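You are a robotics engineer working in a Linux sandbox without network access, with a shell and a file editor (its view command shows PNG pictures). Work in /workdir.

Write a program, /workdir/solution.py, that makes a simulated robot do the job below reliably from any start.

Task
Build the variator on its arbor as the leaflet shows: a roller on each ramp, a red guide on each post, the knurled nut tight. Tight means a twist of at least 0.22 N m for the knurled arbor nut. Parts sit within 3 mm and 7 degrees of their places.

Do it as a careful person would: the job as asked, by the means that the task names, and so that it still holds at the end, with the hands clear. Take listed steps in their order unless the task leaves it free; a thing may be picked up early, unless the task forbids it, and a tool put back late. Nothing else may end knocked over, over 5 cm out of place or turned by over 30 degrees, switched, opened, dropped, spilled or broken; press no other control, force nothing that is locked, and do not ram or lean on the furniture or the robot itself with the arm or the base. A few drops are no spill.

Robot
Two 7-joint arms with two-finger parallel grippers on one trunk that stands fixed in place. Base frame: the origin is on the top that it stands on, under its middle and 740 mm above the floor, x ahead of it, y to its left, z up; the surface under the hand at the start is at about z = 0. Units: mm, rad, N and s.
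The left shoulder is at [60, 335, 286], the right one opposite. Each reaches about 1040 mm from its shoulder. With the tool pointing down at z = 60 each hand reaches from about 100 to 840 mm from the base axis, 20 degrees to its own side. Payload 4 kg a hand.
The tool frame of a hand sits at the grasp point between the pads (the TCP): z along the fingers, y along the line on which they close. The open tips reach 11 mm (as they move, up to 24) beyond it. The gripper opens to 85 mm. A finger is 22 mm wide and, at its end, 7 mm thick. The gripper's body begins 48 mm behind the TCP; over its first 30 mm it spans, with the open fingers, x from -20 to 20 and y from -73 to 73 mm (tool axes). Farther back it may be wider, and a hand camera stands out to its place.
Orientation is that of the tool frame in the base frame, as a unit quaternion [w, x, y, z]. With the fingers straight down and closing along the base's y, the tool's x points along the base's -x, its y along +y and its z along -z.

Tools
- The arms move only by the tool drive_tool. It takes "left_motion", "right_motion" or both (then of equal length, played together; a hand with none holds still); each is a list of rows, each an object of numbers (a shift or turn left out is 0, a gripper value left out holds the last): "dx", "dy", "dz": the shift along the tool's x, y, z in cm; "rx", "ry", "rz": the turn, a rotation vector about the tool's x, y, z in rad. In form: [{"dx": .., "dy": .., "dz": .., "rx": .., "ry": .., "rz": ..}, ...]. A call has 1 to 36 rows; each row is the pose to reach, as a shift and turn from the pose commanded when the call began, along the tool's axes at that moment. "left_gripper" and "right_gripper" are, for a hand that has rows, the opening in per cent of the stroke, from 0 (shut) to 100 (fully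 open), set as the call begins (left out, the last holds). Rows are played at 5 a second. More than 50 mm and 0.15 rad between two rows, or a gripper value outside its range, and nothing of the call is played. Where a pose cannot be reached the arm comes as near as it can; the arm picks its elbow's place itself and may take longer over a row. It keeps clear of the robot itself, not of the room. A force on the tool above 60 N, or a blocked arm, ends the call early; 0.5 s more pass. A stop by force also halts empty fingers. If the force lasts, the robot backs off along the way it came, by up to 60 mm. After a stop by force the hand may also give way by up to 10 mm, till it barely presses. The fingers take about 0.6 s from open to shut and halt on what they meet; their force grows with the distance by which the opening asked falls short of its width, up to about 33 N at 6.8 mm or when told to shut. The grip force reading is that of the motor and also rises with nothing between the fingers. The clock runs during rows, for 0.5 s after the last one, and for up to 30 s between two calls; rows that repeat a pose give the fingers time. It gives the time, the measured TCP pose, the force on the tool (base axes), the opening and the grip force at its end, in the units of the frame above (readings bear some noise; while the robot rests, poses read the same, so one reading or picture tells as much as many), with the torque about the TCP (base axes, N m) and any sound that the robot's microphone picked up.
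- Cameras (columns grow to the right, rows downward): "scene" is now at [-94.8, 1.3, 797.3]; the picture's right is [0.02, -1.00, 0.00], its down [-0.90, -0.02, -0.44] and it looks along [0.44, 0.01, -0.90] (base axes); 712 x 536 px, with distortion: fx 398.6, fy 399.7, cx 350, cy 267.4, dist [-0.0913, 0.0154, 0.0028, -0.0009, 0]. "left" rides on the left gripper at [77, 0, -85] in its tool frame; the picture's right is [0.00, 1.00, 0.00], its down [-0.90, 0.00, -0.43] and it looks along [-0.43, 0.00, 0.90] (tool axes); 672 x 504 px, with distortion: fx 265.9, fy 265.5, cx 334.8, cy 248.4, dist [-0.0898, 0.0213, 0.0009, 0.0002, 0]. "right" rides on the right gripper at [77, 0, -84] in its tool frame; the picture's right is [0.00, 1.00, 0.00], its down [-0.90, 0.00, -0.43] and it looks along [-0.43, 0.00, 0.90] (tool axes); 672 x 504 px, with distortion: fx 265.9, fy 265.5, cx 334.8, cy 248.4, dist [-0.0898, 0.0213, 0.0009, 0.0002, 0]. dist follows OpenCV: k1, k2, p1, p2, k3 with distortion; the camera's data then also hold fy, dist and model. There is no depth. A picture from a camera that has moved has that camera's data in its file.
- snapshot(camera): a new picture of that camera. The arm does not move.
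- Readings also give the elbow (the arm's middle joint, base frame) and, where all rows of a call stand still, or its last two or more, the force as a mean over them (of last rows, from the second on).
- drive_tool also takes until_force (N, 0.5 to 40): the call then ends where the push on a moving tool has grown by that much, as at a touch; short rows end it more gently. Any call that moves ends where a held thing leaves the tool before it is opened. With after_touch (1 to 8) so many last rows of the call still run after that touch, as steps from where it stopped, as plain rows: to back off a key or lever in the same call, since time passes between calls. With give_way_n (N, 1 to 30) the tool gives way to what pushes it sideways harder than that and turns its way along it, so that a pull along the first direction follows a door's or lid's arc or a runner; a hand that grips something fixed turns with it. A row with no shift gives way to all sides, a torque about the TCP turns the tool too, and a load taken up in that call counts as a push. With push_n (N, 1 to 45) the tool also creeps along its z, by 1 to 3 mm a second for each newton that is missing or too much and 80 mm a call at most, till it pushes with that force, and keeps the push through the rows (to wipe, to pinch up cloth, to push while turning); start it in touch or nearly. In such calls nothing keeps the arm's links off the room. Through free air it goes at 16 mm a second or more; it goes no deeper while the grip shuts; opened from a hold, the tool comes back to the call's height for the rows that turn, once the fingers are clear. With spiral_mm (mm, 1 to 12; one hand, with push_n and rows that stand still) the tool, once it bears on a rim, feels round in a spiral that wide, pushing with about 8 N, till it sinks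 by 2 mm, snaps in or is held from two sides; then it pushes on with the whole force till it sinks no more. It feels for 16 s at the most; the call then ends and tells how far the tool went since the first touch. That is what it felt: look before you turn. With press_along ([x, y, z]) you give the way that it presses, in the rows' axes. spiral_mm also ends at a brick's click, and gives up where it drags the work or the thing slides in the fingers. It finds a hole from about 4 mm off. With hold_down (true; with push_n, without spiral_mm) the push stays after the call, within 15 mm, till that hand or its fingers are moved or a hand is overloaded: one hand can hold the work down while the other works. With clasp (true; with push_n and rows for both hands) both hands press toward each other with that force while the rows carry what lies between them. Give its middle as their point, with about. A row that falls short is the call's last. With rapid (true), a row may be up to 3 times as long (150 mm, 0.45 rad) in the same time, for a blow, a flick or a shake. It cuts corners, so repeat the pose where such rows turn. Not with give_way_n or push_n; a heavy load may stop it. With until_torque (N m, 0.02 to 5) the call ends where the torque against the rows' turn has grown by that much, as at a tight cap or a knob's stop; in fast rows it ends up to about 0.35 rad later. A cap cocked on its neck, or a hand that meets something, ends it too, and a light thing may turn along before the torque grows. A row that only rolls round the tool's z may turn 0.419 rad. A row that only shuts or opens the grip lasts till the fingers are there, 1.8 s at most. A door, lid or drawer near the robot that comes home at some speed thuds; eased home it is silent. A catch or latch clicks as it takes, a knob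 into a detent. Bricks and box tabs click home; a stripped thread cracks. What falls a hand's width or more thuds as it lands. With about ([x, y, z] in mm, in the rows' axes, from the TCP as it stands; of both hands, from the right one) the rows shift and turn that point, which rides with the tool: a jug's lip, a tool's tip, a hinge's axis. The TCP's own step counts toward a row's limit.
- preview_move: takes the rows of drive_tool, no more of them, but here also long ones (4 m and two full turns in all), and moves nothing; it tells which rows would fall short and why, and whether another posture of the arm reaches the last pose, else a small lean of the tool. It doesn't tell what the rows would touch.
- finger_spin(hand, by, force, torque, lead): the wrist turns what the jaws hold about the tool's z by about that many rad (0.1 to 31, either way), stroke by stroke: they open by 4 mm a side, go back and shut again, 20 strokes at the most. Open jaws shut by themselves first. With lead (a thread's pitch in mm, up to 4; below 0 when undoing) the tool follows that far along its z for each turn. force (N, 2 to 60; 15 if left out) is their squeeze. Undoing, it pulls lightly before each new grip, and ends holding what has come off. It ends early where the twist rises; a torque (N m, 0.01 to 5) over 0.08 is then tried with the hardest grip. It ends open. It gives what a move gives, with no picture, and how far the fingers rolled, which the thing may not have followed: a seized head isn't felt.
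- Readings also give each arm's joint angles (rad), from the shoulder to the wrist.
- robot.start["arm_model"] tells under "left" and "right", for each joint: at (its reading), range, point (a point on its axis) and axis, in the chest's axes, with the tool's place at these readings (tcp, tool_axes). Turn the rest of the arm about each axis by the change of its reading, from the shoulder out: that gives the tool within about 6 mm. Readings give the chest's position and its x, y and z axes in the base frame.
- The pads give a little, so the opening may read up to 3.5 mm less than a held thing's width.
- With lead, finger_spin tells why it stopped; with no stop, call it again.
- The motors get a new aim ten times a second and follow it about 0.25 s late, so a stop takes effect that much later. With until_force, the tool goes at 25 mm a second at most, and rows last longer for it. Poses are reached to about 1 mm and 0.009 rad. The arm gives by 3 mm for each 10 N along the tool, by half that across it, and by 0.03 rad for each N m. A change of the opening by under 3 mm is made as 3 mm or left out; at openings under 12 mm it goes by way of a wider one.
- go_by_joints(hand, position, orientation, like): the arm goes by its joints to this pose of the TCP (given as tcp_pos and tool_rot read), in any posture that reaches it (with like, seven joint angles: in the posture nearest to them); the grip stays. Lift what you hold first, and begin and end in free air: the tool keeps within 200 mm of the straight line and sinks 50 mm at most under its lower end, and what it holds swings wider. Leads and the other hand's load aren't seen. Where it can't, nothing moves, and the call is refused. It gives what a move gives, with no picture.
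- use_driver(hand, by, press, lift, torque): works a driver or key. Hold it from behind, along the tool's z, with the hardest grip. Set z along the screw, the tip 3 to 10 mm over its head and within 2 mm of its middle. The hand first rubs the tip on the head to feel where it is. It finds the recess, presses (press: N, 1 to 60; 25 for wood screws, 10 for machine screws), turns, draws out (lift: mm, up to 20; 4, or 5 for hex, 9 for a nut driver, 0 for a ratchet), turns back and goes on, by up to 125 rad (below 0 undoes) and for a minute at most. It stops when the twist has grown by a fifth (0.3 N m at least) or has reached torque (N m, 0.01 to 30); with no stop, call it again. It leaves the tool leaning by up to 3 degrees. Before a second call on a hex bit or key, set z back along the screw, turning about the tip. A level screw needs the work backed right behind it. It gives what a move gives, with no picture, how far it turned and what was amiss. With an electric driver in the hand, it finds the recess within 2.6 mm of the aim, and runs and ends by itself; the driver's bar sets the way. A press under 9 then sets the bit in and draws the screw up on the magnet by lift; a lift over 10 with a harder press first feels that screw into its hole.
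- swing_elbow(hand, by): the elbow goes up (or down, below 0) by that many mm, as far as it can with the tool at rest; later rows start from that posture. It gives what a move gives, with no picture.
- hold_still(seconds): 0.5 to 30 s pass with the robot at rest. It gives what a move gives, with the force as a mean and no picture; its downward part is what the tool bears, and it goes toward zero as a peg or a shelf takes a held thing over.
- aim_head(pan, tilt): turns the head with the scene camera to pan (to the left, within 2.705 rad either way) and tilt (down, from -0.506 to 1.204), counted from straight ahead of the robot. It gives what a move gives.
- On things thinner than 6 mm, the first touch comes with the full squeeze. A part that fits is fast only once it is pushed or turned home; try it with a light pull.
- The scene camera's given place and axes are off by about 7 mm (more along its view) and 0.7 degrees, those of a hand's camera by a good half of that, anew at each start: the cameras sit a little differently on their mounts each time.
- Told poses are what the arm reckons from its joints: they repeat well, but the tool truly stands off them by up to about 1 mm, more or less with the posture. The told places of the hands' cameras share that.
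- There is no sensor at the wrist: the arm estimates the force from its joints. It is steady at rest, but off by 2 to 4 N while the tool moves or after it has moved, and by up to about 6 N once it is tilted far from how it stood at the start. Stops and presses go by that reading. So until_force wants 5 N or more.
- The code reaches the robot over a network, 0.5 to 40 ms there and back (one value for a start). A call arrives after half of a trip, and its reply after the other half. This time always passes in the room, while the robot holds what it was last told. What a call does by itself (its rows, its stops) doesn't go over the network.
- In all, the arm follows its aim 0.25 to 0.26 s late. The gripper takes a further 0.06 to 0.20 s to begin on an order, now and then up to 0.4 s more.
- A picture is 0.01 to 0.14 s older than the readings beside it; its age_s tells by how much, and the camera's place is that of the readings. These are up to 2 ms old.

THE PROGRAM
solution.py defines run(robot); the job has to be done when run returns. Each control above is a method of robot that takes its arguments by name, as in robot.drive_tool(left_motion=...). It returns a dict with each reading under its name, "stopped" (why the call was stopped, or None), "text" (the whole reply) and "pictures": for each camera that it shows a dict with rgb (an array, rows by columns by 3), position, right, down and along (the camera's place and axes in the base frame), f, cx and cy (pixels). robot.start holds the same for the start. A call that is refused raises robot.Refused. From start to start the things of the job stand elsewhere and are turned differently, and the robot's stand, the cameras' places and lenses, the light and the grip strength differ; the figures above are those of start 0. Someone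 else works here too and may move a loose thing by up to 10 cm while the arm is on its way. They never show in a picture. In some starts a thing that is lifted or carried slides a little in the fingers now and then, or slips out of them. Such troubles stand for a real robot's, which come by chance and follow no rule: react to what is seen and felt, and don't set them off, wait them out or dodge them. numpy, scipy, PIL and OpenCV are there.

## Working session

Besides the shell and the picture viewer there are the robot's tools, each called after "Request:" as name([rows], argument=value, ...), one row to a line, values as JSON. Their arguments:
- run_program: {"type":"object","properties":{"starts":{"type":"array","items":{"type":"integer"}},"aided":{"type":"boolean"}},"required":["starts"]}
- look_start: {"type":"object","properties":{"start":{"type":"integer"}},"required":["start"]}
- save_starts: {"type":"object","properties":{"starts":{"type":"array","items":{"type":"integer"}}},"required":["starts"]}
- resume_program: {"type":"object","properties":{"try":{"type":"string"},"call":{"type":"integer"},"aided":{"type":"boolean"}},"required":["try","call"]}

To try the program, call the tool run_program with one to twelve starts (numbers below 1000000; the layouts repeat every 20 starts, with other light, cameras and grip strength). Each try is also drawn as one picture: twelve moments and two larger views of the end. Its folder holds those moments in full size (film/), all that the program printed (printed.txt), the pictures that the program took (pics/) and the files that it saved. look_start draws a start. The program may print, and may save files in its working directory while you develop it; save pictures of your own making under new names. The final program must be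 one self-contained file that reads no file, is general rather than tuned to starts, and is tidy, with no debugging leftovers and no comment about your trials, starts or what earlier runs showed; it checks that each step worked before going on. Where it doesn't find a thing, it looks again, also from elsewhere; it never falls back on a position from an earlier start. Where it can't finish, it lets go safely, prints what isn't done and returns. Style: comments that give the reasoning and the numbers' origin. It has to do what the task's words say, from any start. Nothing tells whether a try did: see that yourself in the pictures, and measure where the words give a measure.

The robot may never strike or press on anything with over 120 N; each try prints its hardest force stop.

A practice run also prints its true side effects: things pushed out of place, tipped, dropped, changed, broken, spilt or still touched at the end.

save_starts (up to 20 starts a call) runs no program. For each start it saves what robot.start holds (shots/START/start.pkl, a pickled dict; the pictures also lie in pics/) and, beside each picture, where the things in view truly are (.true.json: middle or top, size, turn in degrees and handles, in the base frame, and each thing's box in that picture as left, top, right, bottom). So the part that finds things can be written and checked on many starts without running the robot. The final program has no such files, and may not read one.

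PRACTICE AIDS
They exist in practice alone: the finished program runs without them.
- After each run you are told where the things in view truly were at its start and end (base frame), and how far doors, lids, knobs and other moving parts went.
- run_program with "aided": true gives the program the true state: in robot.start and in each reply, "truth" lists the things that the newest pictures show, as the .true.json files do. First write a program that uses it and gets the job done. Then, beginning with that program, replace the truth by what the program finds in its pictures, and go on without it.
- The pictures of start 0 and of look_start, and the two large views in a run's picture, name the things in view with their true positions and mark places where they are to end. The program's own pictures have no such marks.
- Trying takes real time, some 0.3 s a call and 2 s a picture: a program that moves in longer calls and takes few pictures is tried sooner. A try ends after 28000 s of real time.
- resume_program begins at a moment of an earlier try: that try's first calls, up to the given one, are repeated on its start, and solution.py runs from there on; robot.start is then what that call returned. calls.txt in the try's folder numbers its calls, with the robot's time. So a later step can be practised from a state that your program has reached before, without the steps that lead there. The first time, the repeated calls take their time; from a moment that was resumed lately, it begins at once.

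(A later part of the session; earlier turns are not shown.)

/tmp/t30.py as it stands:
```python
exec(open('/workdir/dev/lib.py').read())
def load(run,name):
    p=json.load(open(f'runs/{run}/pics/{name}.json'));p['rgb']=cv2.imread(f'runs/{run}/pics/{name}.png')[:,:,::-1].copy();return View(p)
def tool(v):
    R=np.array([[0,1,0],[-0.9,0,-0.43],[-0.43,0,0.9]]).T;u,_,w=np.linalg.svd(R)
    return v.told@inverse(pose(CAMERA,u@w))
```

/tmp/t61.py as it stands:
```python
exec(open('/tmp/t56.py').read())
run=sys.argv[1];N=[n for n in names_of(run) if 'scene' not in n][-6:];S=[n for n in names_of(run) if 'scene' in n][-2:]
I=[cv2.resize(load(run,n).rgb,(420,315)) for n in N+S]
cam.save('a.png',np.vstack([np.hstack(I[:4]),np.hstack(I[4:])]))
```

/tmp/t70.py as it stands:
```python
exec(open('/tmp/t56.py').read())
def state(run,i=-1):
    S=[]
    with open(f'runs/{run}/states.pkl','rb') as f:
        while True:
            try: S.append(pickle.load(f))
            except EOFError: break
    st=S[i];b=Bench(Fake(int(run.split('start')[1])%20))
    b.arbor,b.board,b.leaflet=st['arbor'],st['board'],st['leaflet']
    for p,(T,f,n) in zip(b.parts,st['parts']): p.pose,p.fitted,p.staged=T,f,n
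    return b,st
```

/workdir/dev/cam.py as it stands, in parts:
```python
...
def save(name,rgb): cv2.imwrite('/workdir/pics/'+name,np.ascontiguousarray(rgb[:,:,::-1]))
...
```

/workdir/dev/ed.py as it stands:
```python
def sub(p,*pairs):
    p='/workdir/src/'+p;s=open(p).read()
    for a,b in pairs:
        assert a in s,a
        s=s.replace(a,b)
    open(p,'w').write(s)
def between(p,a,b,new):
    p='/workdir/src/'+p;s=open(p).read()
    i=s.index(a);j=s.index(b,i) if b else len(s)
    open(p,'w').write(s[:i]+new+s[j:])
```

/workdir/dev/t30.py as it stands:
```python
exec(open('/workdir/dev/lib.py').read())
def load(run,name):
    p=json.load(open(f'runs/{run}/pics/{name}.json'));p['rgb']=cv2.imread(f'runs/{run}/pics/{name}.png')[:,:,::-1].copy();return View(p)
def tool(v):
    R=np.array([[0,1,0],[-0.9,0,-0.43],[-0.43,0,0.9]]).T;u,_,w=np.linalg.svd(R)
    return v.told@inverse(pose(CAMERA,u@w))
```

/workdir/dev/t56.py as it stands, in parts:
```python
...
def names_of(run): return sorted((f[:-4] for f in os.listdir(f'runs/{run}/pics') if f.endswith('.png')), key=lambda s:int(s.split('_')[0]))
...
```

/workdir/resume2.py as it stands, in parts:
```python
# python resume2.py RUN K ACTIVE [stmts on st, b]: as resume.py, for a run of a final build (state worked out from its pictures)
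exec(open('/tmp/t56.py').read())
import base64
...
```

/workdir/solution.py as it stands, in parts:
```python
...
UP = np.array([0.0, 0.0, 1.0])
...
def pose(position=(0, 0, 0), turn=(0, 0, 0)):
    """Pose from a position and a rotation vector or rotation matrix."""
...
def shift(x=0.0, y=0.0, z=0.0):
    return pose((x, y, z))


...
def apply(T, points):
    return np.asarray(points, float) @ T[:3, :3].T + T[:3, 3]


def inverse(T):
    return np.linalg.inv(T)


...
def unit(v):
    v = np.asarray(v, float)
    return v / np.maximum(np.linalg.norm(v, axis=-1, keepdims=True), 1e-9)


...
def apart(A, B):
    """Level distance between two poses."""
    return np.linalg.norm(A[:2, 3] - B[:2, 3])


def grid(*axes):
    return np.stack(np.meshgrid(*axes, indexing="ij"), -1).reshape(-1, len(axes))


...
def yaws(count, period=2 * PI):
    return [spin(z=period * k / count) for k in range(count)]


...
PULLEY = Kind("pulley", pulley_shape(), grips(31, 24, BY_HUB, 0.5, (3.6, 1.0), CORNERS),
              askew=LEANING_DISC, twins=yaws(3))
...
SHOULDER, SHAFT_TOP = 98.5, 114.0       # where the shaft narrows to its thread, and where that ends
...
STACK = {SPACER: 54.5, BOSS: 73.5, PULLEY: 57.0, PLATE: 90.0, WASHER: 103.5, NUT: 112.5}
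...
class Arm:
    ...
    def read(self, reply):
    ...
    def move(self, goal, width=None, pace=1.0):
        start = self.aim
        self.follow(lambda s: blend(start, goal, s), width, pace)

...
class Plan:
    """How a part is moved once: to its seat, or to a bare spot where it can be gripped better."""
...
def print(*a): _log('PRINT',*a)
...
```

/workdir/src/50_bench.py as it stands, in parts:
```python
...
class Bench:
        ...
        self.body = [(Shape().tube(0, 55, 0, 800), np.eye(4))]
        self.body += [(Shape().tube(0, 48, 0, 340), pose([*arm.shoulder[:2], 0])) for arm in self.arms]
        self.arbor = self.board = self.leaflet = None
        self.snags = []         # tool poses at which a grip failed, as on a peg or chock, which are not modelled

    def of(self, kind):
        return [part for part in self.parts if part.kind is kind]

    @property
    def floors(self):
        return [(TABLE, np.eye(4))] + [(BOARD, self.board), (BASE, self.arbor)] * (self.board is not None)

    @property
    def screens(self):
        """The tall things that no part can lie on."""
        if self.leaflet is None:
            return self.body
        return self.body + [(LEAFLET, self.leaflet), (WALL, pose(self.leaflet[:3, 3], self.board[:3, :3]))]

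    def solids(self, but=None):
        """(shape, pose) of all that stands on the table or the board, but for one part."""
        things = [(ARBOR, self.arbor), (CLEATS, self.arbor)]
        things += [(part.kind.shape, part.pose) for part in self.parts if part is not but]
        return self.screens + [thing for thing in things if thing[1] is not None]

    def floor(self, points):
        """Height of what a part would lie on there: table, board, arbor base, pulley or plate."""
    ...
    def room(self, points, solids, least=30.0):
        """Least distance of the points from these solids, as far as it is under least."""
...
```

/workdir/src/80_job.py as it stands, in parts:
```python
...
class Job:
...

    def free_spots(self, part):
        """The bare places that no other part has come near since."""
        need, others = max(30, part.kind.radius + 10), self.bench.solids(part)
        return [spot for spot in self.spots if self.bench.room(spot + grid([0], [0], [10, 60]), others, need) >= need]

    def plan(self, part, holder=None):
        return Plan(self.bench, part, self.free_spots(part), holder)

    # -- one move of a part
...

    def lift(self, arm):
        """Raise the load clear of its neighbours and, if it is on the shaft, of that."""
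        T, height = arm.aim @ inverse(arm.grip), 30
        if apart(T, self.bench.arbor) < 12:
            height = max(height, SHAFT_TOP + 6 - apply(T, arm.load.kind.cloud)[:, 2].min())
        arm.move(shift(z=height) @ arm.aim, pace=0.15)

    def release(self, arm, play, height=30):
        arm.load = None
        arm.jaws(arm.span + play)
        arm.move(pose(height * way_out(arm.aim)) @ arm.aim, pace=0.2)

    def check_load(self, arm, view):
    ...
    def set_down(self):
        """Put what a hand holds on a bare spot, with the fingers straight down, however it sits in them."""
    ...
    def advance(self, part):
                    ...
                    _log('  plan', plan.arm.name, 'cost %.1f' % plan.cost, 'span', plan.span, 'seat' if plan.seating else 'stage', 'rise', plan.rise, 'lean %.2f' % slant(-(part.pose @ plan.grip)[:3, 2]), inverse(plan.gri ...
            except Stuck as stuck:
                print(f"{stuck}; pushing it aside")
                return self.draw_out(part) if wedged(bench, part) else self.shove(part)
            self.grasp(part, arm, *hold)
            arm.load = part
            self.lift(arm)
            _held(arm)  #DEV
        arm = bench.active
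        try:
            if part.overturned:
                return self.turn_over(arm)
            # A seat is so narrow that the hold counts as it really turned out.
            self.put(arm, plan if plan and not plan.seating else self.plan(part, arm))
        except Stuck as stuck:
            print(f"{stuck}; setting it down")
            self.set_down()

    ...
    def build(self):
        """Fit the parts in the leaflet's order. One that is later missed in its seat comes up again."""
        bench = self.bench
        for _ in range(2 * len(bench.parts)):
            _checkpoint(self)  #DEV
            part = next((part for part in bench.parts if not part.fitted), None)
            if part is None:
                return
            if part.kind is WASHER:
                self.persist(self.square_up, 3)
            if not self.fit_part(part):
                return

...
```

View /workdir/pics/a.png

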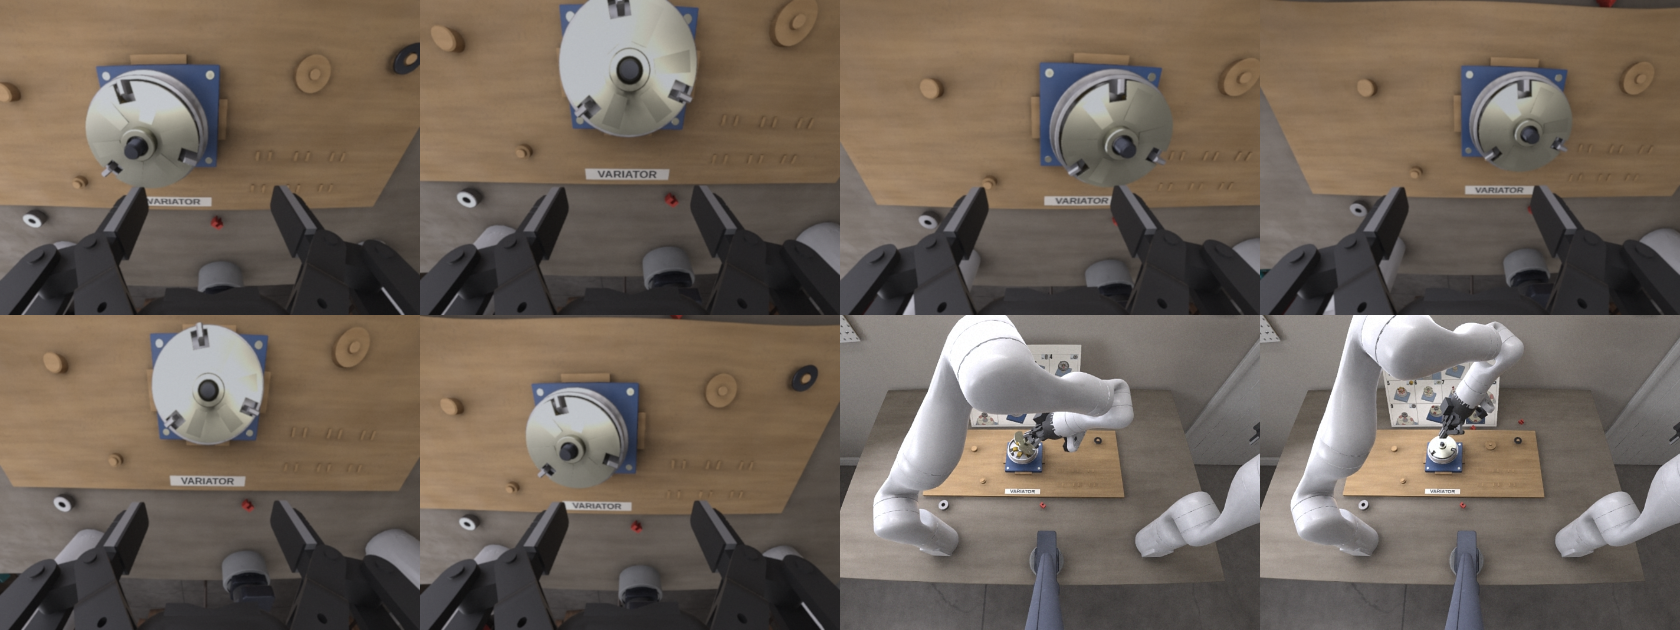

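```bash
cd /workdir; python - <<'E'
exec(open('dev/ed.py').read())
between('80_job.py','    def lift(self, arm):','    def release(self, arm','''    def lift(self, arm):
        """Raise the load clear of its neighbours and of the shaft; from under the pulley, draw it out as well."""
        bench, T, way = self.bench, arm.aim @ inverse(arm.grip), 30 * UP
        cloud = apply(inverse(bench.arbor) @ T, arm.load.kind.cloud)
        if apart(T, bench.arbor) < 12:
            way = max(30, SHAFT_TOP + 6 - cloud[:, 2].min()) * UP
        elif bench.of(PULLEY)[0].fitted and cloud[:, 2].min() < STACK[PULLEY]:
            under = PULLEY.radius + 12 - np.hypot(*cloud[:, :2].T).min()
            way = way + max(under, 0) * unit((T - bench.arbor)[:3, 3] * (1, 1, 0))
        arm.move(pose(way) @ arm.aim, pace=0.15)

''')
between('80_job.py','    def free_spots(self, part):','    def plan(self','''    def free_spots(self, part):
        """The bare places that are level for this part's whole width, and that no other part has come near since."""
        bench, need = self.bench, max(30, part.kind.radius + 10)
        others, rim = bench.solids(part), np.array([part.kind.radius * T[:3, 0] for T in yaws(16)])
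        return [spot for spot in self.spots if not np.ptp(bench.floor(spot + rim))
                and bench.room(spot + grid([0], [0], [10, 60]), others, need) >= need]

''')
sub('80_job.py',
('''        arm = bench.active
        try:
            if part.overturned:
''','''        arm = bench.active
        if bench.due.kind is not part.kind:
            return self.set_down()      # an earlier part has been missed in its seat, and comes first
        try:
            if part.overturned:
'''),
('''            part = next((part for part in bench.parts if not part.fitted), None)
''','''            part = bench.due
'''))
sub('50_bench.py',
('''    @property
    def floors(self):
''','''    @property
    def due(self):
        """The first part in the leaflet's order that is not fitted, or None."""
        return next((part for part in self.parts if not part.fitted), None)

    @property
    def floors(self):
'''))
E
python build.py; awk 'length>120{print FILENAME": "FNR": "length}' solution.py; grep -n "DEV\|_log\|_truth" solution.py; python -m pyflakes solution.py 2>&1 | head; python -c "import solution"; cat > /tmp/t73.py <<'E'
exec(open('/tmp/t70.py').read())
b,st=state('055_start210')
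job=type('J',(),{})();job.bench=b;job.spots=st['spots']
print(len(job.spots),[len(Job.free_spots(job,p)) for p in b.parts],b.due.kind.name)
import time
for run in ('031_start202','031_start210','031_start213'):
  for k in (2,9):
    b,st=state(run,k);job.bench=b;job.spots=st['spots'];p=b.due;t=time.time()
    P=Plan(b,p,Job.free_spots(job,p));print(p.kind.name,P.cost,inverse(P.grip)[:3,3],P.seating,time.time()-t)
    a=P.arm;a.load,a.grip,a.aim=p,P.grip,p.pose@P.grip;a.move=lambda T,pace:print((T-a.aim)[:3,3]);Job.lift(job,a)
    a.aim=b.arbor@shift(-42,-76,27)@P.grip;Job.lift(job,a)
E
python /tmp/t73.py; sed -n 1,40p solution.py
```

```text
2241 lines
python3.13: No module named pyflakes
46 [46, 46, 33, 46, 46, 46, 46, 46, 46, 34, 46, 46, 46, 46, 46] ramp plate
pulley 0.8192083072490899 [ 0.   -0.   44.72] True 0.29348230361938477
[ 0.  0. 30.]
[ 0.  0. 30.]
ramp plate 0.6304116634830106 [-0.    0.   30.51] True 0.1970820426940918
[ 0.  0. 30.]
[-11.43 -20.59  30.  ]
pulley 0.7570957331997011 [-0.   -0.   44.72] True 0.2761647701263428
[ 0.  0. 30.]
[ 0.  0. 30.]
ramp plate 0.6264652910377667 [-0.    0.   30.51] True 0.18656182289123535
[ 0.  0. 30.]
[-11.51 -20.55  30.  ]
pulley 0.810689861484676 [-0.   -0.   44.72] True 0.2647719383239746
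[ 0.  0. 30.]
[ 0.  0. 30.]
ramp plate 0.6615378365459474 [ 0.   -0.   30.51] True 0.18387222290039062
[ 0.  0. 30.]
[-11.5  -20.55  30.  ]
"""Builds the variator on its arbor: spacer, boss, pulley, six rollers, ramp plate, three guides, washer, nut.

Every thing has a model of edges and solids. The edges are matched to the pictures to find it, and the solids
serve to plan holds and ways that touch nothing else. Each part goes round one loop until it is seen in its
seat: look where it is, plan a move, grip, look how it sits in the fingers, put it down by feel, look again.
So a part that has been shifted, has slid or has fallen is simply found anew, and taken from there.
"""

from contextlib import suppress
from functools import cached_property, lru_cache, partial
from itertools import product

import cv2
import numpy as np
from scipy.linalg import eigvalsh
from scipy.ndimage import maximum_filter
from scipy.optimize import least_squares
from scipy.spatial import ConvexHull
from scipy.spatial.transform import Rotation

PI = np.pi
UP = np.array([0.0, 0.0, 1.0])


# ---------------------------------------------------------------- poses
# A pose is a 4 x 4 matrix; lengths are in mm and angles in rad.

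def pose(position=(0, 0, 0), turn=(0, 0, 0)):
    """Pose from a position and a rotation vector or rotation matrix."""
    T = np.eye(4)
    turn = np.asarray(turn, float)
    T[:3, :3] = cv2.Rodrigues(turn)[0] if turn.ndim == 1 else turn
    T[:3, 3] = position
    return T


def shift(x=0.0, y=0.0, z=0.0):
    return pose((x, y, z))
```

```bash
cd /workdir; cp solution.py /tmp/final_058.py; rm -rf /tmp/src_058; cp -r src /tmp/src_058; df -h /workdir | tail -1
```

```text
/dev/vda        252G  6.2G   75G   8% /
```

Request:
run_program(starts=[250,251,252,253,254,255,256,257,258,259])

```text
start 250: the program ran to its end; ended at 1116 s after 848 calls; force stops 0; side effects: none; picture: runs/058_start250/film.png
truly, at the start (base frame, mm): brass spacer middle [265.0, 230.0, 23.0], turned -90.0 degrees; drive boss middle [214.0, 210.0, 29.0], turned 36.0 degrees; variator pulley middle [395.0, 280.0, 33.0], turned -90.0 degrees; roller weight middle [255.0, -40.0, 21.0], turned -90.0 degrees; roller weight middle [255.0, -95.0, 21.0], turned -90.0 degrees; roller weight middle [255.0, -150.0, 21.0], turned -90.0 degrees; roller weight middle [310.0, -40.0, 21.0], turned -90.0 degrees; roller weight middle [310.0, -95.0, 21.0], turned -90.0 degrees; roller weight middle [310.0, -150.0, 21.0], turned -90.0 degrees; ramp plate middle [415.0, -80.0, 26.0], turned -90.0 degrees; slide guide middle [181.0, 14.0, 9.0], turned -38.0 degrees; slide guide middle [299.0, 0.0, 21.0], turned -143.0 degrees; slide guide middle [537.0, -218.0, 6.0], turned 31.0 degrees; arbor washer middle [435.0, -185.0, 22.0], turned -90.0 degrees; knurled arbor nut middle [179.0, 351.0, 8.0], turned 13.0 degrees; variator leaflet middle [609.0, 95.0, 133.0], turned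 -90.0 degrees
truly, at the end (base frame, mm): variator pulley middle [360.0, 91.0, 77.0], turned -90.0 degrees; ramp plate middle [359.0, 91.0, 96.0], turned -90.0 degrees; slide guide middle [379.0, 124.0, 93.0], turned 61.0 degrees; slide guide middle [379.0, 58.0, 93.0], turned -60.0 degrees; slide guide middle [321.0, 91.0, 93.0], turned 180.0 degrees; knurled arbor nut middle [360.0, 91.0, 112.0], turned 30.0 degrees
the roller is no longer seen where it was
The roller is not where it was; looking round there.
The variator is built and its nut is tight.

start 251: the program ran to its end; ended at 980 s after 722 calls; force stops 0; side effects: none; picture: runs/058_start251/film.png
truly, at the start (base frame, mm): brass spacer middle [265.0, 230.0, 23.0], turned -90.0 degrees; drive boss middle [162.0, -4.0, 17.0], turned -79.0 degrees; variator pulley middle [395.0, 280.0, 33.0], turned -90.0 degrees; roller weight middle [255.0, -40.0, 21.0], turned -90.0 degrees; roller weight middle [255.0, -95.0, 21.0], turned -90.0 degrees; roller weight middle [255.0, -150.0, 21.0], turned -90.0 degrees; roller weight middle [310.0, -40.0, 21.0], turned -90.0 degrees; roller weight middle [310.0, -95.0, 21.0], turned -90.0 degrees; roller weight middle [310.0, -150.0, 21.0], turned -90.0 degrees; ramp plate middle [415.0, -80.0, 26.0], turned -90.0 degrees; slide guide middle [199.0, -144.0, 8.0], turned 91.0 degrees; slide guide middle [488.0, -237.0, 21.0], turned 117.0 degrees; slide guide middle [376.0, -277.0, 9.0], turned 30.0 degrees; arbor washer middle [435.0, -185.0, 22.0], turned -90.0 degrees; knurled arbor nut middle [176.0, 239.0, 8.0], turned -127.0 degrees; variator leaflet middle [603.0, 111.0, 133.0], turned -90.0 degrees
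truly, at the end (base frame, mm): variator pulley middle [361.0, 90.0, 77.0], turned -89.0 degrees; ramp plate middle [361.0, 90.0, 96.0], turned -90.0 degrees; slide guide middle [323.0, 90.0, 93.0], turned 180.0 degrees; slide guide middle [380.0, 124.0, 93.0], turned 61.0 degrees; slide guide middle [380.0, 57.0, 93.0], turned -59.0 degrees; arbor washer middle [360.0, 90.0, 103.0], turned -54.0 degrees; knurled arbor nut middle [360.0, 90.0, 112.0], turned -104.0 degrees
no clear way for the right arm
The variator is built and its nut is tight.

start 252: the program ran to its end; ended at 1964 s after 1123 calls; force stops 0; side effects: none; picture: runs/058_start252/film.png
truly, at the start (base frame, mm): brass spacer middle [215.0, 180.0, 23.0], turned -90.0 degrees; drive boss middle [170.0, 372.0, 29.0], turned -89.0 degrees; variator pulley middle [345.0, 230.0, 33.0], turned -90.0 degrees; roller weight middle [205.0, -90.0, 21.0], turned -90.0 degrees; roller weight middle [205.0, -145.0, 21.0], turned -90.0 degrees; roller weight middle [205.0, -200.0, 21.0], turned -90.0 degrees; roller weight middle [260.0, -90.0, 21.0], turned -90.0 degrees; roller weight middle [260.0, -145.0, 21.0], turned -90.0 degrees; roller weight middle [260.0, -200.0, 21.0], turned -90.0 degrees; ramp plate middle [365.0, -130.0, 26.0], turned -90.0 degrees; slide guide middle [137.0, -272.0, 9.0], turned 48.0 degrees; slide guide middle [426.0, -259.0, 21.0], turned 107.0 degrees; slide guide middle [447.0, -229.0, 9.0], turned 178.0 degrees; arbor washer middle [385.0, -235.0, 22.0], turned -90.0 degrees; knurled arbor nut middle [150.0, 168.0, 14.0], turned 13.0 degrees; variator leaflet middle [553.0, 98.0, 133.0], turned -90.0 degrees
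truly, at the end (base frame, mm): variator pulley middle [310.0, 41.0, 78.0], turned -88.0 degrees; ramp plate middle [310.0, 41.0, 96.0], turned -88.0 degrees; slide guide middle [426.0, -259.0, 21.0], turned 107.0 degrees; slide guide middle [447.0, -229.0, 9.0], turned 178.0 degrees; arbor washer middle [385.0, -235.0, 22.0], turned -90.0 degrees; knurled arbor nut middle [150.0, 168.0, 14.0], turned 13.0 degrees
the guide has slipped out of the fingers
The guide is not where it was; looking round there.
Looking for the guide all over the bench.
no way was found to move the guide; pushing it aside
no way was found to move the guide; pushing it aside
The guide is not where it was; looking round there.
no way was found to move the guide; pushing it aside
The guide is not where it was; looking round there.
no way was found to move the guide; pushing it aside
no way was found to move the guide; pushing it aside
no way was found to move the guide; pushing it aside
The guide is not where it was; looking round there.
no way was found to move the guide; pushing it aside
Looking for the guide all over the bench.
no way was found to move the guide; pushing it aside
The guide is not where it was; looking round there.
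no way was found to move the guide; pushing it aside
The guide is not where it was; looking round there.
Looking for the guide all over the bench.
no way was found to move the guide; pushing it aside
The guide is not where it was; looking round there.
the jaws shut to 0 mm on the guide
no way was found to move the guide; pushing it aside
no way was found to move the guide; pushing it aside
no way was found to move the guide; pushing it aside
no way was found to move the guide; pushing it aside
no way was found to move the guide; pushing it aside
no way was found to move the guide; pushing it aside
Not fitted: guide, guide, guide, washer, nut

start 253: the program ran to its end; ended at 917 s after 683 calls; force stops 0; side effects: none; picture: runs/058_start253/film.png
truly, at the start (base frame, mm): brass spacer middle [215.0, 230.0, 23.0], turned -90.0 degrees; drive boss middle [114.0, 112.0, 17.0], turned 123.0 degrees; variator pulley middle [345.0, 280.0, 33.0], turned -90.0 degrees; roller weight middle [205.0, -40.0, 21.0], turned -90.0 degrees; roller weight middle [205.0, -95.0, 21.0], turned -90.0 degrees; roller weight middle [205.0, -150.0, 21.0], turned -90.0 degrees; roller weight middle [260.0, -40.0, 21.0], turned -90.0 degrees; roller weight middle [260.0, -95.0, 21.0], turned -90.0 degrees; roller weight middle [260.0, -150.0, 21.0], turned -90.0 degrees; ramp plate middle [365.0, -80.0, 26.0], turned -90.0 degrees; slide guide middle [118.0, -45.0, 9.0], turned -36.0 degrees; slide guide middle [252.0, -274.0, 9.0], turned 110.0 degrees; slide guide middle [402.0, -236.0, 21.0], turned 149.0 degrees; arbor washer middle [385.0, -185.0, 22.0], turned -90.0 degrees; knurled arbor nut middle [172.0, 146.0, 20.0], turned -60.0 degrees;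 variator leaflet middle [554.0, 33.0, 133.0], turned -90.0 degrees
truly, at the end (base frame, mm): variator pulley middle [311.0, 91.0, 77.0], turned -90.0 degrees; ramp plate middle [310.0, 90.0, 96.0], turned -90.0 degrees; slide guide middle [330.0, 57.0, 93.0], turned -60.0 degrees; slide guide middle [272.0, 90.0, 93.0], turned -180.0 degrees; slide guide middle [329.0, 123.0, 93.0], turned 60.0 degrees; knurled arbor nut middle [310.0, 90.0, 112.0], turned -91.0 degrees
The variator is built and its nut is tight.

start 254: the program ran to its end; ended at 983 s after 700 calls; force stops 0; side effects: none; picture: runs/058_start254/film.png
truly, at the start (base frame, mm): brass spacer middle [265.0, 280.0, 23.0], turned -90.0 degrees; drive boss middle [223.0, 229.0, 29.0], turned 106.0 degrees; variator pulley middle [395.0, 330.0, 33.0], turned -90.0 degrees; roller weight middle [255.0, 10.0, 21.0], turned -90.0 degrees; roller weight middle [255.0, -45.0, 21.0], turned -90.0 degrees; roller weight middle [255.0, -100.0, 21.0], turned -90.0 degrees; roller weight middle [310.0, 10.0, 21.0], turned -90.0 degrees; roller weight middle [310.0, -45.0, 21.0], turned -90.0 degrees; roller weight middle [310.0, -100.0, 21.0], turned -90.0 degrees; ramp plate middle [415.0, -30.0, 26.0], turned -90.0 degrees; slide guide middle [234.0, 58.0, 21.0], turned -58.0 degrees; slide guide middle [504.0, -94.0, 9.0], turned 172.0 degrees; slide guide middle [392.0, -119.0, 21.0], turned 33.0 degrees; arbor washer middle [435.0, -135.0, 22.0], turned -90.0 degrees; knurled arbor nut middle [245.0, 168.0, 20.0], turned 35.0 degrees; variator arbor middle [360.0, 140.0, 63.0], turned -90.0 degrees
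truly, at the end (base frame, mm): variator pulley middle [361.0, 140.0, 77.0], turned -91.0 degrees; ramp plate middle [361.0, 140.0, 96.0], turned -90.0 degrees; slide guide middle [380.0, 173.0, 93.0], turned 59.0 degrees; slide guide middle [323.0, 141.0, 93.0], turned 179.0 degrees; slide guide middle [379.0, 107.0, 93.0], turned -61.0 degrees; knurled arbor nut middle [360.0, 140.0, 112.0], turned 60.0 degrees
The variator is built and its nut is tight.

start 255: the program ran to its end; ended at 1587 s after 3002 calls; force stops 0; side effects: none; picture: runs/058_start255/film.png
truly, at the start (base frame, mm): brass spacer middle [265.0, 280.0, 23.0], turned -90.0 degrees; drive boss middle [212.0, 227.0, 29.0], turned 94.0 degrees; variator pulley middle [395.0, 330.0, 33.0], turned -90.0 degrees; roller weight middle [255.0, 10.0, 21.0], turned -90.0 degrees; roller weight middle [255.0, -45.0, 21.0], turned -90.0 degrees; roller weight middle [255.0, -100.0, 21.0], turned -90.0 degrees; roller weight middle [310.0, 10.0, 21.0], turned -90.0 degrees; roller weight middle [310.0, -45.0, 21.0], turned -90.0 degrees; roller weight middle [310.0, -100.0, 21.0], turned -90.0 degrees; ramp plate middle [415.0, -30.0, 26.0], turned -90.0 degrees; slide guide middle [213.0, -6.0, 21.0], turned -144.0 degrees; slide guide middle [485.0, -220.0, 9.0], turned 83.0 degrees; slide guide middle [473.0, -116.0, 21.0], turned 142.0 degrees; arbor washer middle [435.0, -135.0, 22.0], turned -90.0 degrees; knurled arbor nut middle [281.0, 469.0, 20.0], turned 113.0 degrees; variator leaflet middle [605.0, 145.0, 133.0], turned -91.0 degrees
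truly, at the end (base frame, mm): variator pulley middle [360.0, 141.0, 77.0], turned -89.0 degrees; ramp plate middle [360.0, 141.0, 96.0], turned -90.0 degrees; slide guide middle [322.0, 141.0, 93.0], turned -179.0 degrees; slide guide middle [379.0, 174.0, 93.0], turned 60.0 degrees; slide guide middle [379.0, 108.0, 93.0], turned -60.0 degrees; knurled arbor nut middle [360.0, 140.0, 112.0], turned 33.0 degrees
no view of the roller
no view of the roller
no view of the roller
no view of the roller
no view of the roller
no view of the roller
no view of the roller
no view of the roller
no view of the roller
no view of the roller
Looking for the roller all over the bench.
the guide has slipped out of the fingers
The guide is not where it was; looking round there.
Looking for the guide all over the bench.
the guide is no longer seen where it was
The variator is built and its nut is tight.

start 256: the program ran to its end; ended at 993 s after 707 calls; force stops 0; side effects: none; picture: runs/058_start256/film.png
truly, at the start (base frame, mm): brass spacer middle [265.0, 180.0, 23.0], turned -90.0 degrees; drive boss middle [240.0, 115.0, 29.0], turned -136.0 degrees; variator pulley middle [395.0, 230.0, 33.0], turned -90.0 degrees; roller weight middle [255.0, -90.0, 21.0], turned -90.0 degrees; roller weight middle [255.0, -145.0, 21.0], turned -90.0 degrees; roller weight middle [255.0, -200.0, 21.0], turned -90.0 degrees; roller weight middle [310.0, -90.0, 21.0], turned -90.0 degrees; roller weight middle [310.0, -145.0, 21.0], turned -90.0 degrees; roller weight middle [310.0, -200.0, 21.0], turned -90.0 degrees; ramp plate middle [415.0, -130.0, 26.0], turned -90.0 degrees; slide guide middle [192.0, -219.0, 9.0], turned 61.0 degrees; slide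 guide middle [351.0, -302.0, 21.0], turned 159.0 degrees; slide guide middle [474.0, -223.0, 21.0], turned 162.0 degrees; arbor washer middle [435.0, -235.0, 22.0], turned -90.0 degrees; knurled arbor nut middle [175.0, 228.0, 8.0], turned -47.0 degrees; variator leaflet middle [619.0, 79.0, 133.0], turned -89.0 degrees
truly, at the end (base frame, mm): variator pulley middle [361.0, 40.0, 77.0], turned -90.0 degrees; ramp plate middle [360.0, 40.0, 96.0], turned -90.0 degrees; slide guide middle [379.0, 7.0, 93.0], turned -60.0 degrees; slide guide middle [323.0, 40.0, 93.0], turned 180.0 degrees; slide guide middle [380.0, 72.0, 93.0], turned 59.0 degrees; knurled arbor nut middle [360.0, 40.0, 112.0], turned -65.0 degrees
The variator is built and its nut is tight.

start 257: the program ran to its end; ended at 939 s after 704 calls; force stops 0; side effects: none; picture: runs/058_start257/film.png
truly, at the start (base frame, mm): brass spacer middle [265.0, 230.0, 23.0], turned -90.0 degrees; drive boss middle [164.0, 114.0, 17.0], turned -46.0 degrees; variator pulley middle [395.0, 280.0, 33.0], turned -90.0 degrees; roller weight middle [255.0, -40.0, 21.0], turned -90.0 degrees; roller weight middle [255.0, -95.0, 21.0], turned -90.0 degrees; roller weight middle [255.0, -150.0, 21.0], turned -90.0 degrees; roller weight middle [310.0, -40.0, 21.0], turned -90.0 degrees; roller weight middle [310.0, -95.0, 21.0], turned -90.0 degrees; roller weight middle [310.0, -150.0, 21.0], turned -90.0 degrees; ramp plate middle [415.0, -80.0, 26.0], turned -90.0 degrees; slide guide middle [189.0, -215.0, 9.0], turned -52.0 degrees; slide guide middle [387.0, -178.0, 21.0], turned 166.0 degrees; slide guide middle [475.0, -212.0, 21.0], turned 140.0 degrees;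 arbor washer middle [435.0, -185.0, 22.0], turned -90.0 degrees; knurled arbor nut middle [200.0, 165.0, 14.0], turned 176.0 degrees; variator arbor middle [360.0, 90.0, 63.0], turned -90.0 degrees
truly, at the end (base frame, mm): variator pulley middle [360.0, 90.0, 77.0], turned -90.0 degrees; ramp plate middle [360.0, 90.0, 96.0], turned -91.0 degrees; slide guide middle [380.0, 123.0, 93.0], turned 59.0 degrees; slide guide middle [322.0, 91.0, 93.0], turned 179.0 degrees; slide guide middle [379.0, 57.0, 93.0], turned -60.0 degrees; knurled arbor nut middle [360.0, 90.0, 112.0], turned 103.0 degrees
The variator is built and its nut is tight.

start 258: the program ran to its end; ended at 1045 s after 828 calls; force stops 0; side effects: none; picture: runs/058_start258/film.png
truly, at the start (base frame, mm): brass spacer middle [265.0, 230.0, 23.0], turned -90.0 degrees; drive boss middle [240.0, 90.0, 29.0], turned -53.0 degrees; variator pulley middle [395.0, 280.0, 33.0], turned -90.0 degrees; roller weight middle [255.0, -40.0, 21.0], turned -90.0 degrees; roller weight middle [255.0, -95.0, 21.0], turned -90.0 degrees; roller weight middle [255.0, -150.0, 21.0], turned -90.0 degrees; roller weight middle [310.0, -40.0, 21.0], turned -90.0 degrees; roller weight middle [310.0, -95.0, 21.0], turned -90.0 degrees; roller weight middle [310.0, -150.0, 21.0], turned -90.0 degrees; ramp plate middle [415.0, -80.0, 26.0], turned -90.0 degrees; slide guide middle [196.0, -223.0, 9.0], turned -18.0 degrees; slide guide middle [440.0, -233.0, 21.0], turned 171.0 degrees; slide guide middle [487.0, -190.0, 21.0], turned 111.0 degrees; arbor washer middle [435.0, -185.0, 22.0], turned -90.0 degrees; knurled arbor nut middle [222.0, 393.0, 20.0], turned 58.0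 degrees; variator arbor middle [360.0, 90.0, 63.0], turned -90.0 degrees
truly, at the end (base frame, mm): variator pulley middle [360.0, 90.0, 77.0], turned -92.0 degrees; ramp plate middle [360.0, 91.0, 96.0], turned -92.0 degrees; slide guide middle [379.0, 56.0, 93.0], turned -62.0 degrees; slide guide middle [323.0, 92.0, 93.0], turned 178.0 degrees; slide guide middle [381.0, 123.0, 93.0], turned 59.0 degrees; arbor washer middle [361.0, 91.0, 103.0], turned -81.0 degrees; knurled arbor nut middle [360.0, 91.0, 112.0], turned -45.0 degrees
the spacer has slipped out of the fingers
The drive boss is not where it was; looking round there.
the nut has slipped out of the fingers
the nut has slipped out of the fingers
The nut is not where it was; looking round there.
The variator is built and its nut is tight.

start 259: the program ran to its end; ended at 924 s after 704 calls; force stops 0; side effects: none; picture: runs/058_start259/film.png
truly, at the start (base frame, mm): brass spacer middle [265.0, 230.0, 23.0], turned -90.0 degrees; drive boss middle [191.0, 140.0, 17.0], turned 93.0 degrees; variator pulley middle [395.0, 280.0, 33.0], turned -90.0 degrees; roller weight middle [255.0, -40.0, 21.0], turned -90.0 degrees; roller weight middle [255.0, -95.0, 21.0], turned -90.0 degrees; roller weight middle [255.0, -150.0, 21.0], turned -90.0 degrees; roller weight middle [310.0, -40.0, 21.0], turned -90.0 degrees; roller weight middle [310.0, -95.0, 21.0], turned -90.0 degrees; roller weight middle [310.0, -150.0, 21.0], turned -90.0 degrees; ramp plate middle [415.0, -80.0, 26.0], turned -90.0 degrees; slide guide middle [284.0, -279.0, 9.0], turned -113.0 degrees; slide guide middle [367.0, -172.0, 21.0], turned 177.0 degrees; slide guide middle [360.0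, -250.0, 21.0], turned -23.0 degrees; arbor washer middle [435.0, -185.0, 22.0], turned -90.0 degrees; knurled arbor nut middle [189.0, 382.0, 8.0], turned 129.0 degrees; variator leaflet middle [617.0, 80.0, 133.0], turned -91.0 degrees
truly, at the end (base frame, mm): variator pulley middle [361.0, 90.0, 77.0], turned -92.0 degrees; ramp plate middle [361.0, 90.0, 96.0], turned -91.0 degrees; slide guide middle [379.0, 57.0, 93.0], turned -62.0 degrees; slide guide middle [323.0, 91.0, 93.0], turned 179.0 degrees; slide guide middle [381.0, 123.0, 93.0], turned 58.0 degrees; knurled arbor nut middle [360.0, 90.0, 112.0], turned 69.0 degrees
The variator is built and its nut is tight.
```

```bash
cd /workdir; python /tmp/t61.py 058_start252
```

```text
(no output)
```

View /workdir/pics/a.png

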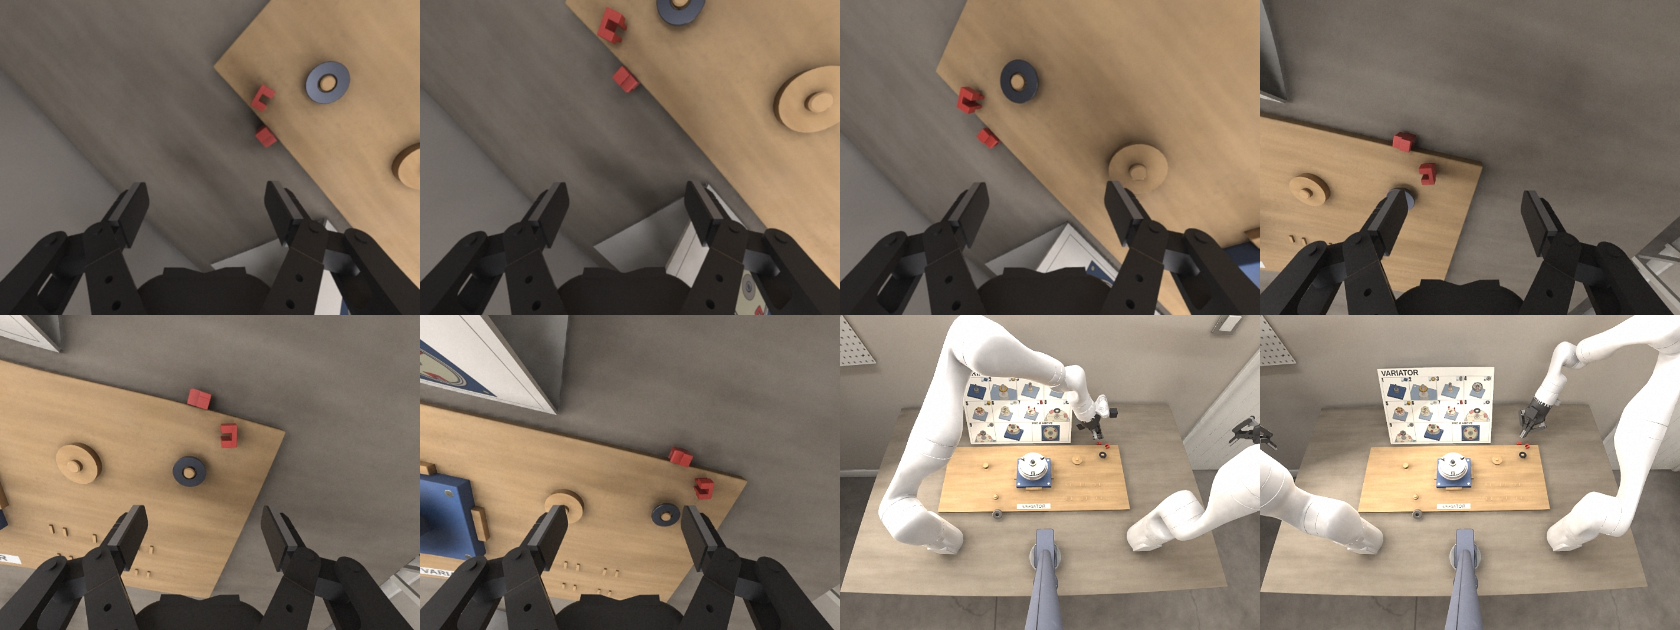

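View /workdir/runs/058_start252/film.png

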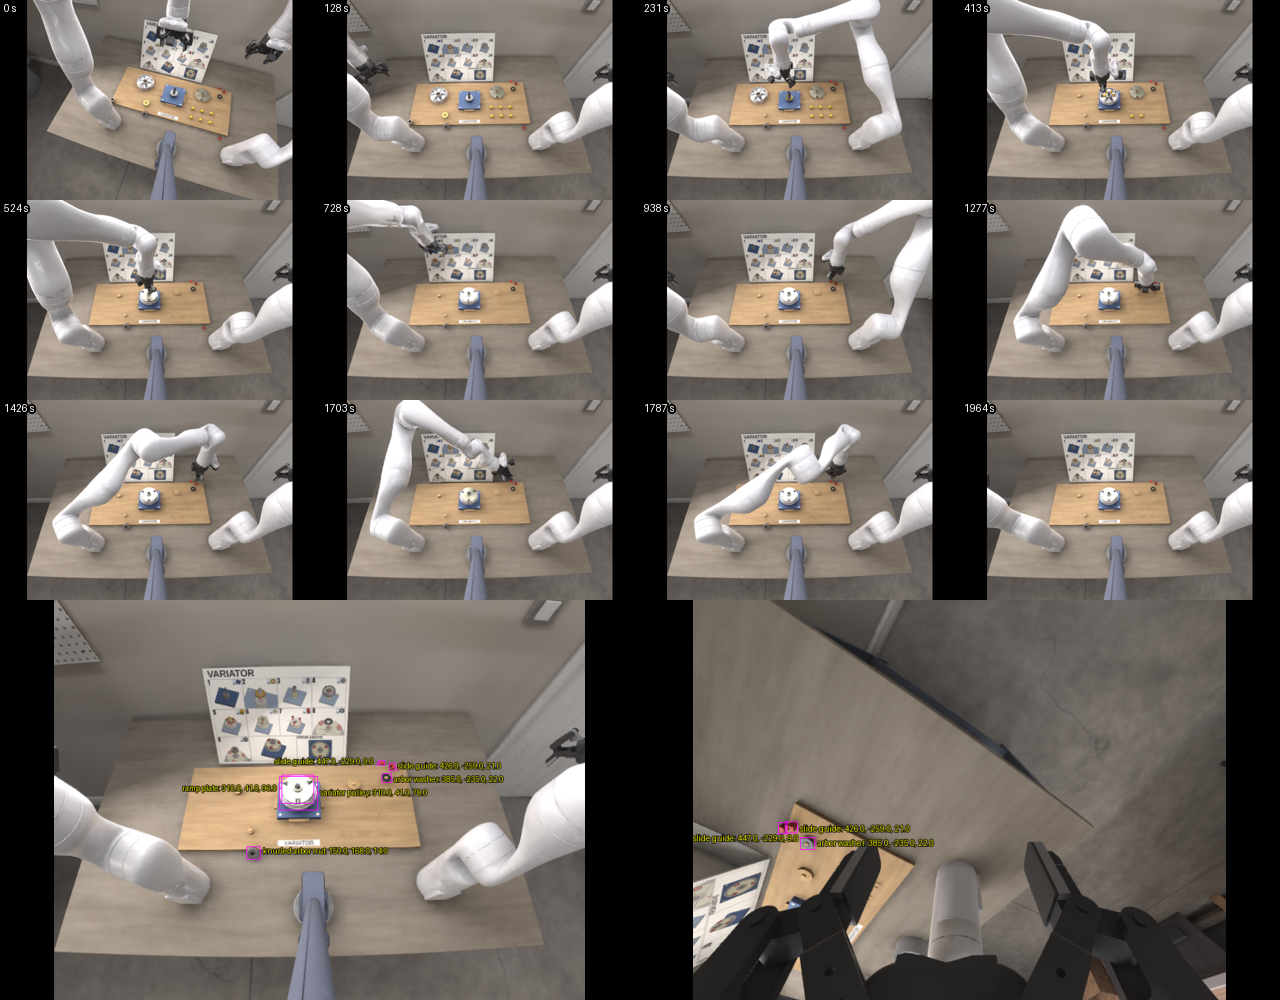

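```bash
cd /workdir; cat > /tmp/t74.py <<'E'
exec(open('/tmp/t56.py').read())
run=sys.argv[1];N=names_of(run)
a,b=int(sys.argv[2]),int(sys.argv[3])
N=[n for n in N if a<=int(n.split('_')[0])<=b];print(N)
I=[]
for n in N[:20]:
    im=cv2.resize(load(run,n).rgb,(384,288));cv2.putText(im,n,(4,16),0,0.6,(0,255,255),2);I.append(im)
while len(I)%5: I.append(I[0]*0)
cam.save('a.png',np.vstack([np.hstack(I[i:i+5]) for i in range(0,len(I),5)]))
E
grep -n "snapshot" runs/058_start252/calls.txt | awk '$2>525 && $2<760{printf "%s@%d ",$1,$2}' | sed 's/[0-9]*://g'; echo; ls runs/058_start252/pics | grep scene.png | sort -n | tr '\n' ' '
```

```text
459@525 462@526 465@528 466@530 471@539 474@540 477@542 484@566 491@575 497@582 500@586 503@588 506@589 513@610 521@625 527@632 530@636 533@638 536@640 544@676 552@689 555@691 558@692 561@694 564@711 567@713 570@715 573@721 576@723 579@725 582@727 585@729 588@731 591@734 596@741 599@743 602@746 605@748 608@750 611@752 614@755 
000_scene.png 010_scene.png 103_scene.png 136_scene.png 146_scene.png 182_scene.png 192_scene.png 220_scene.png 230_scene.png 257_scene.png 267_scene.png 298_scene.png 308_scene.png 335_scene.png 345_scene.png 372_scene.png 382_scene.png 409_scene.png 419_scene.png 451_scene.png 461_scene.png 487_scene.png 497_scene.png 529_scene.png 560_scene.png 586_scene.png 667_scene.png 683_scene.png 718_scene.png 762_scene.png 778_scene.png 794_scene.png 829_scene.png 879_scene.png 923_scene.png 1021_scene.png 1063_scene.png 1079_scene.png 1095_scene.png 1111_scene.png 1127_scene.png 1147_scene.png 
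```

```bash
cd /workdir; python /tmp/t74.py 058_start252 500 612
```

```text
['502_right', '505_right', '508_right', '516_left', '523_left', '529_scene', '532_left', '535_left', '538_left', '545_right', '554_right', '560_scene', '563_right', '566_right', '569_right', '578_left', '586_scene', '589_left', '592_left', '595_left', '598_left', '601_left', '604_left', '607_left', '610_left']
```

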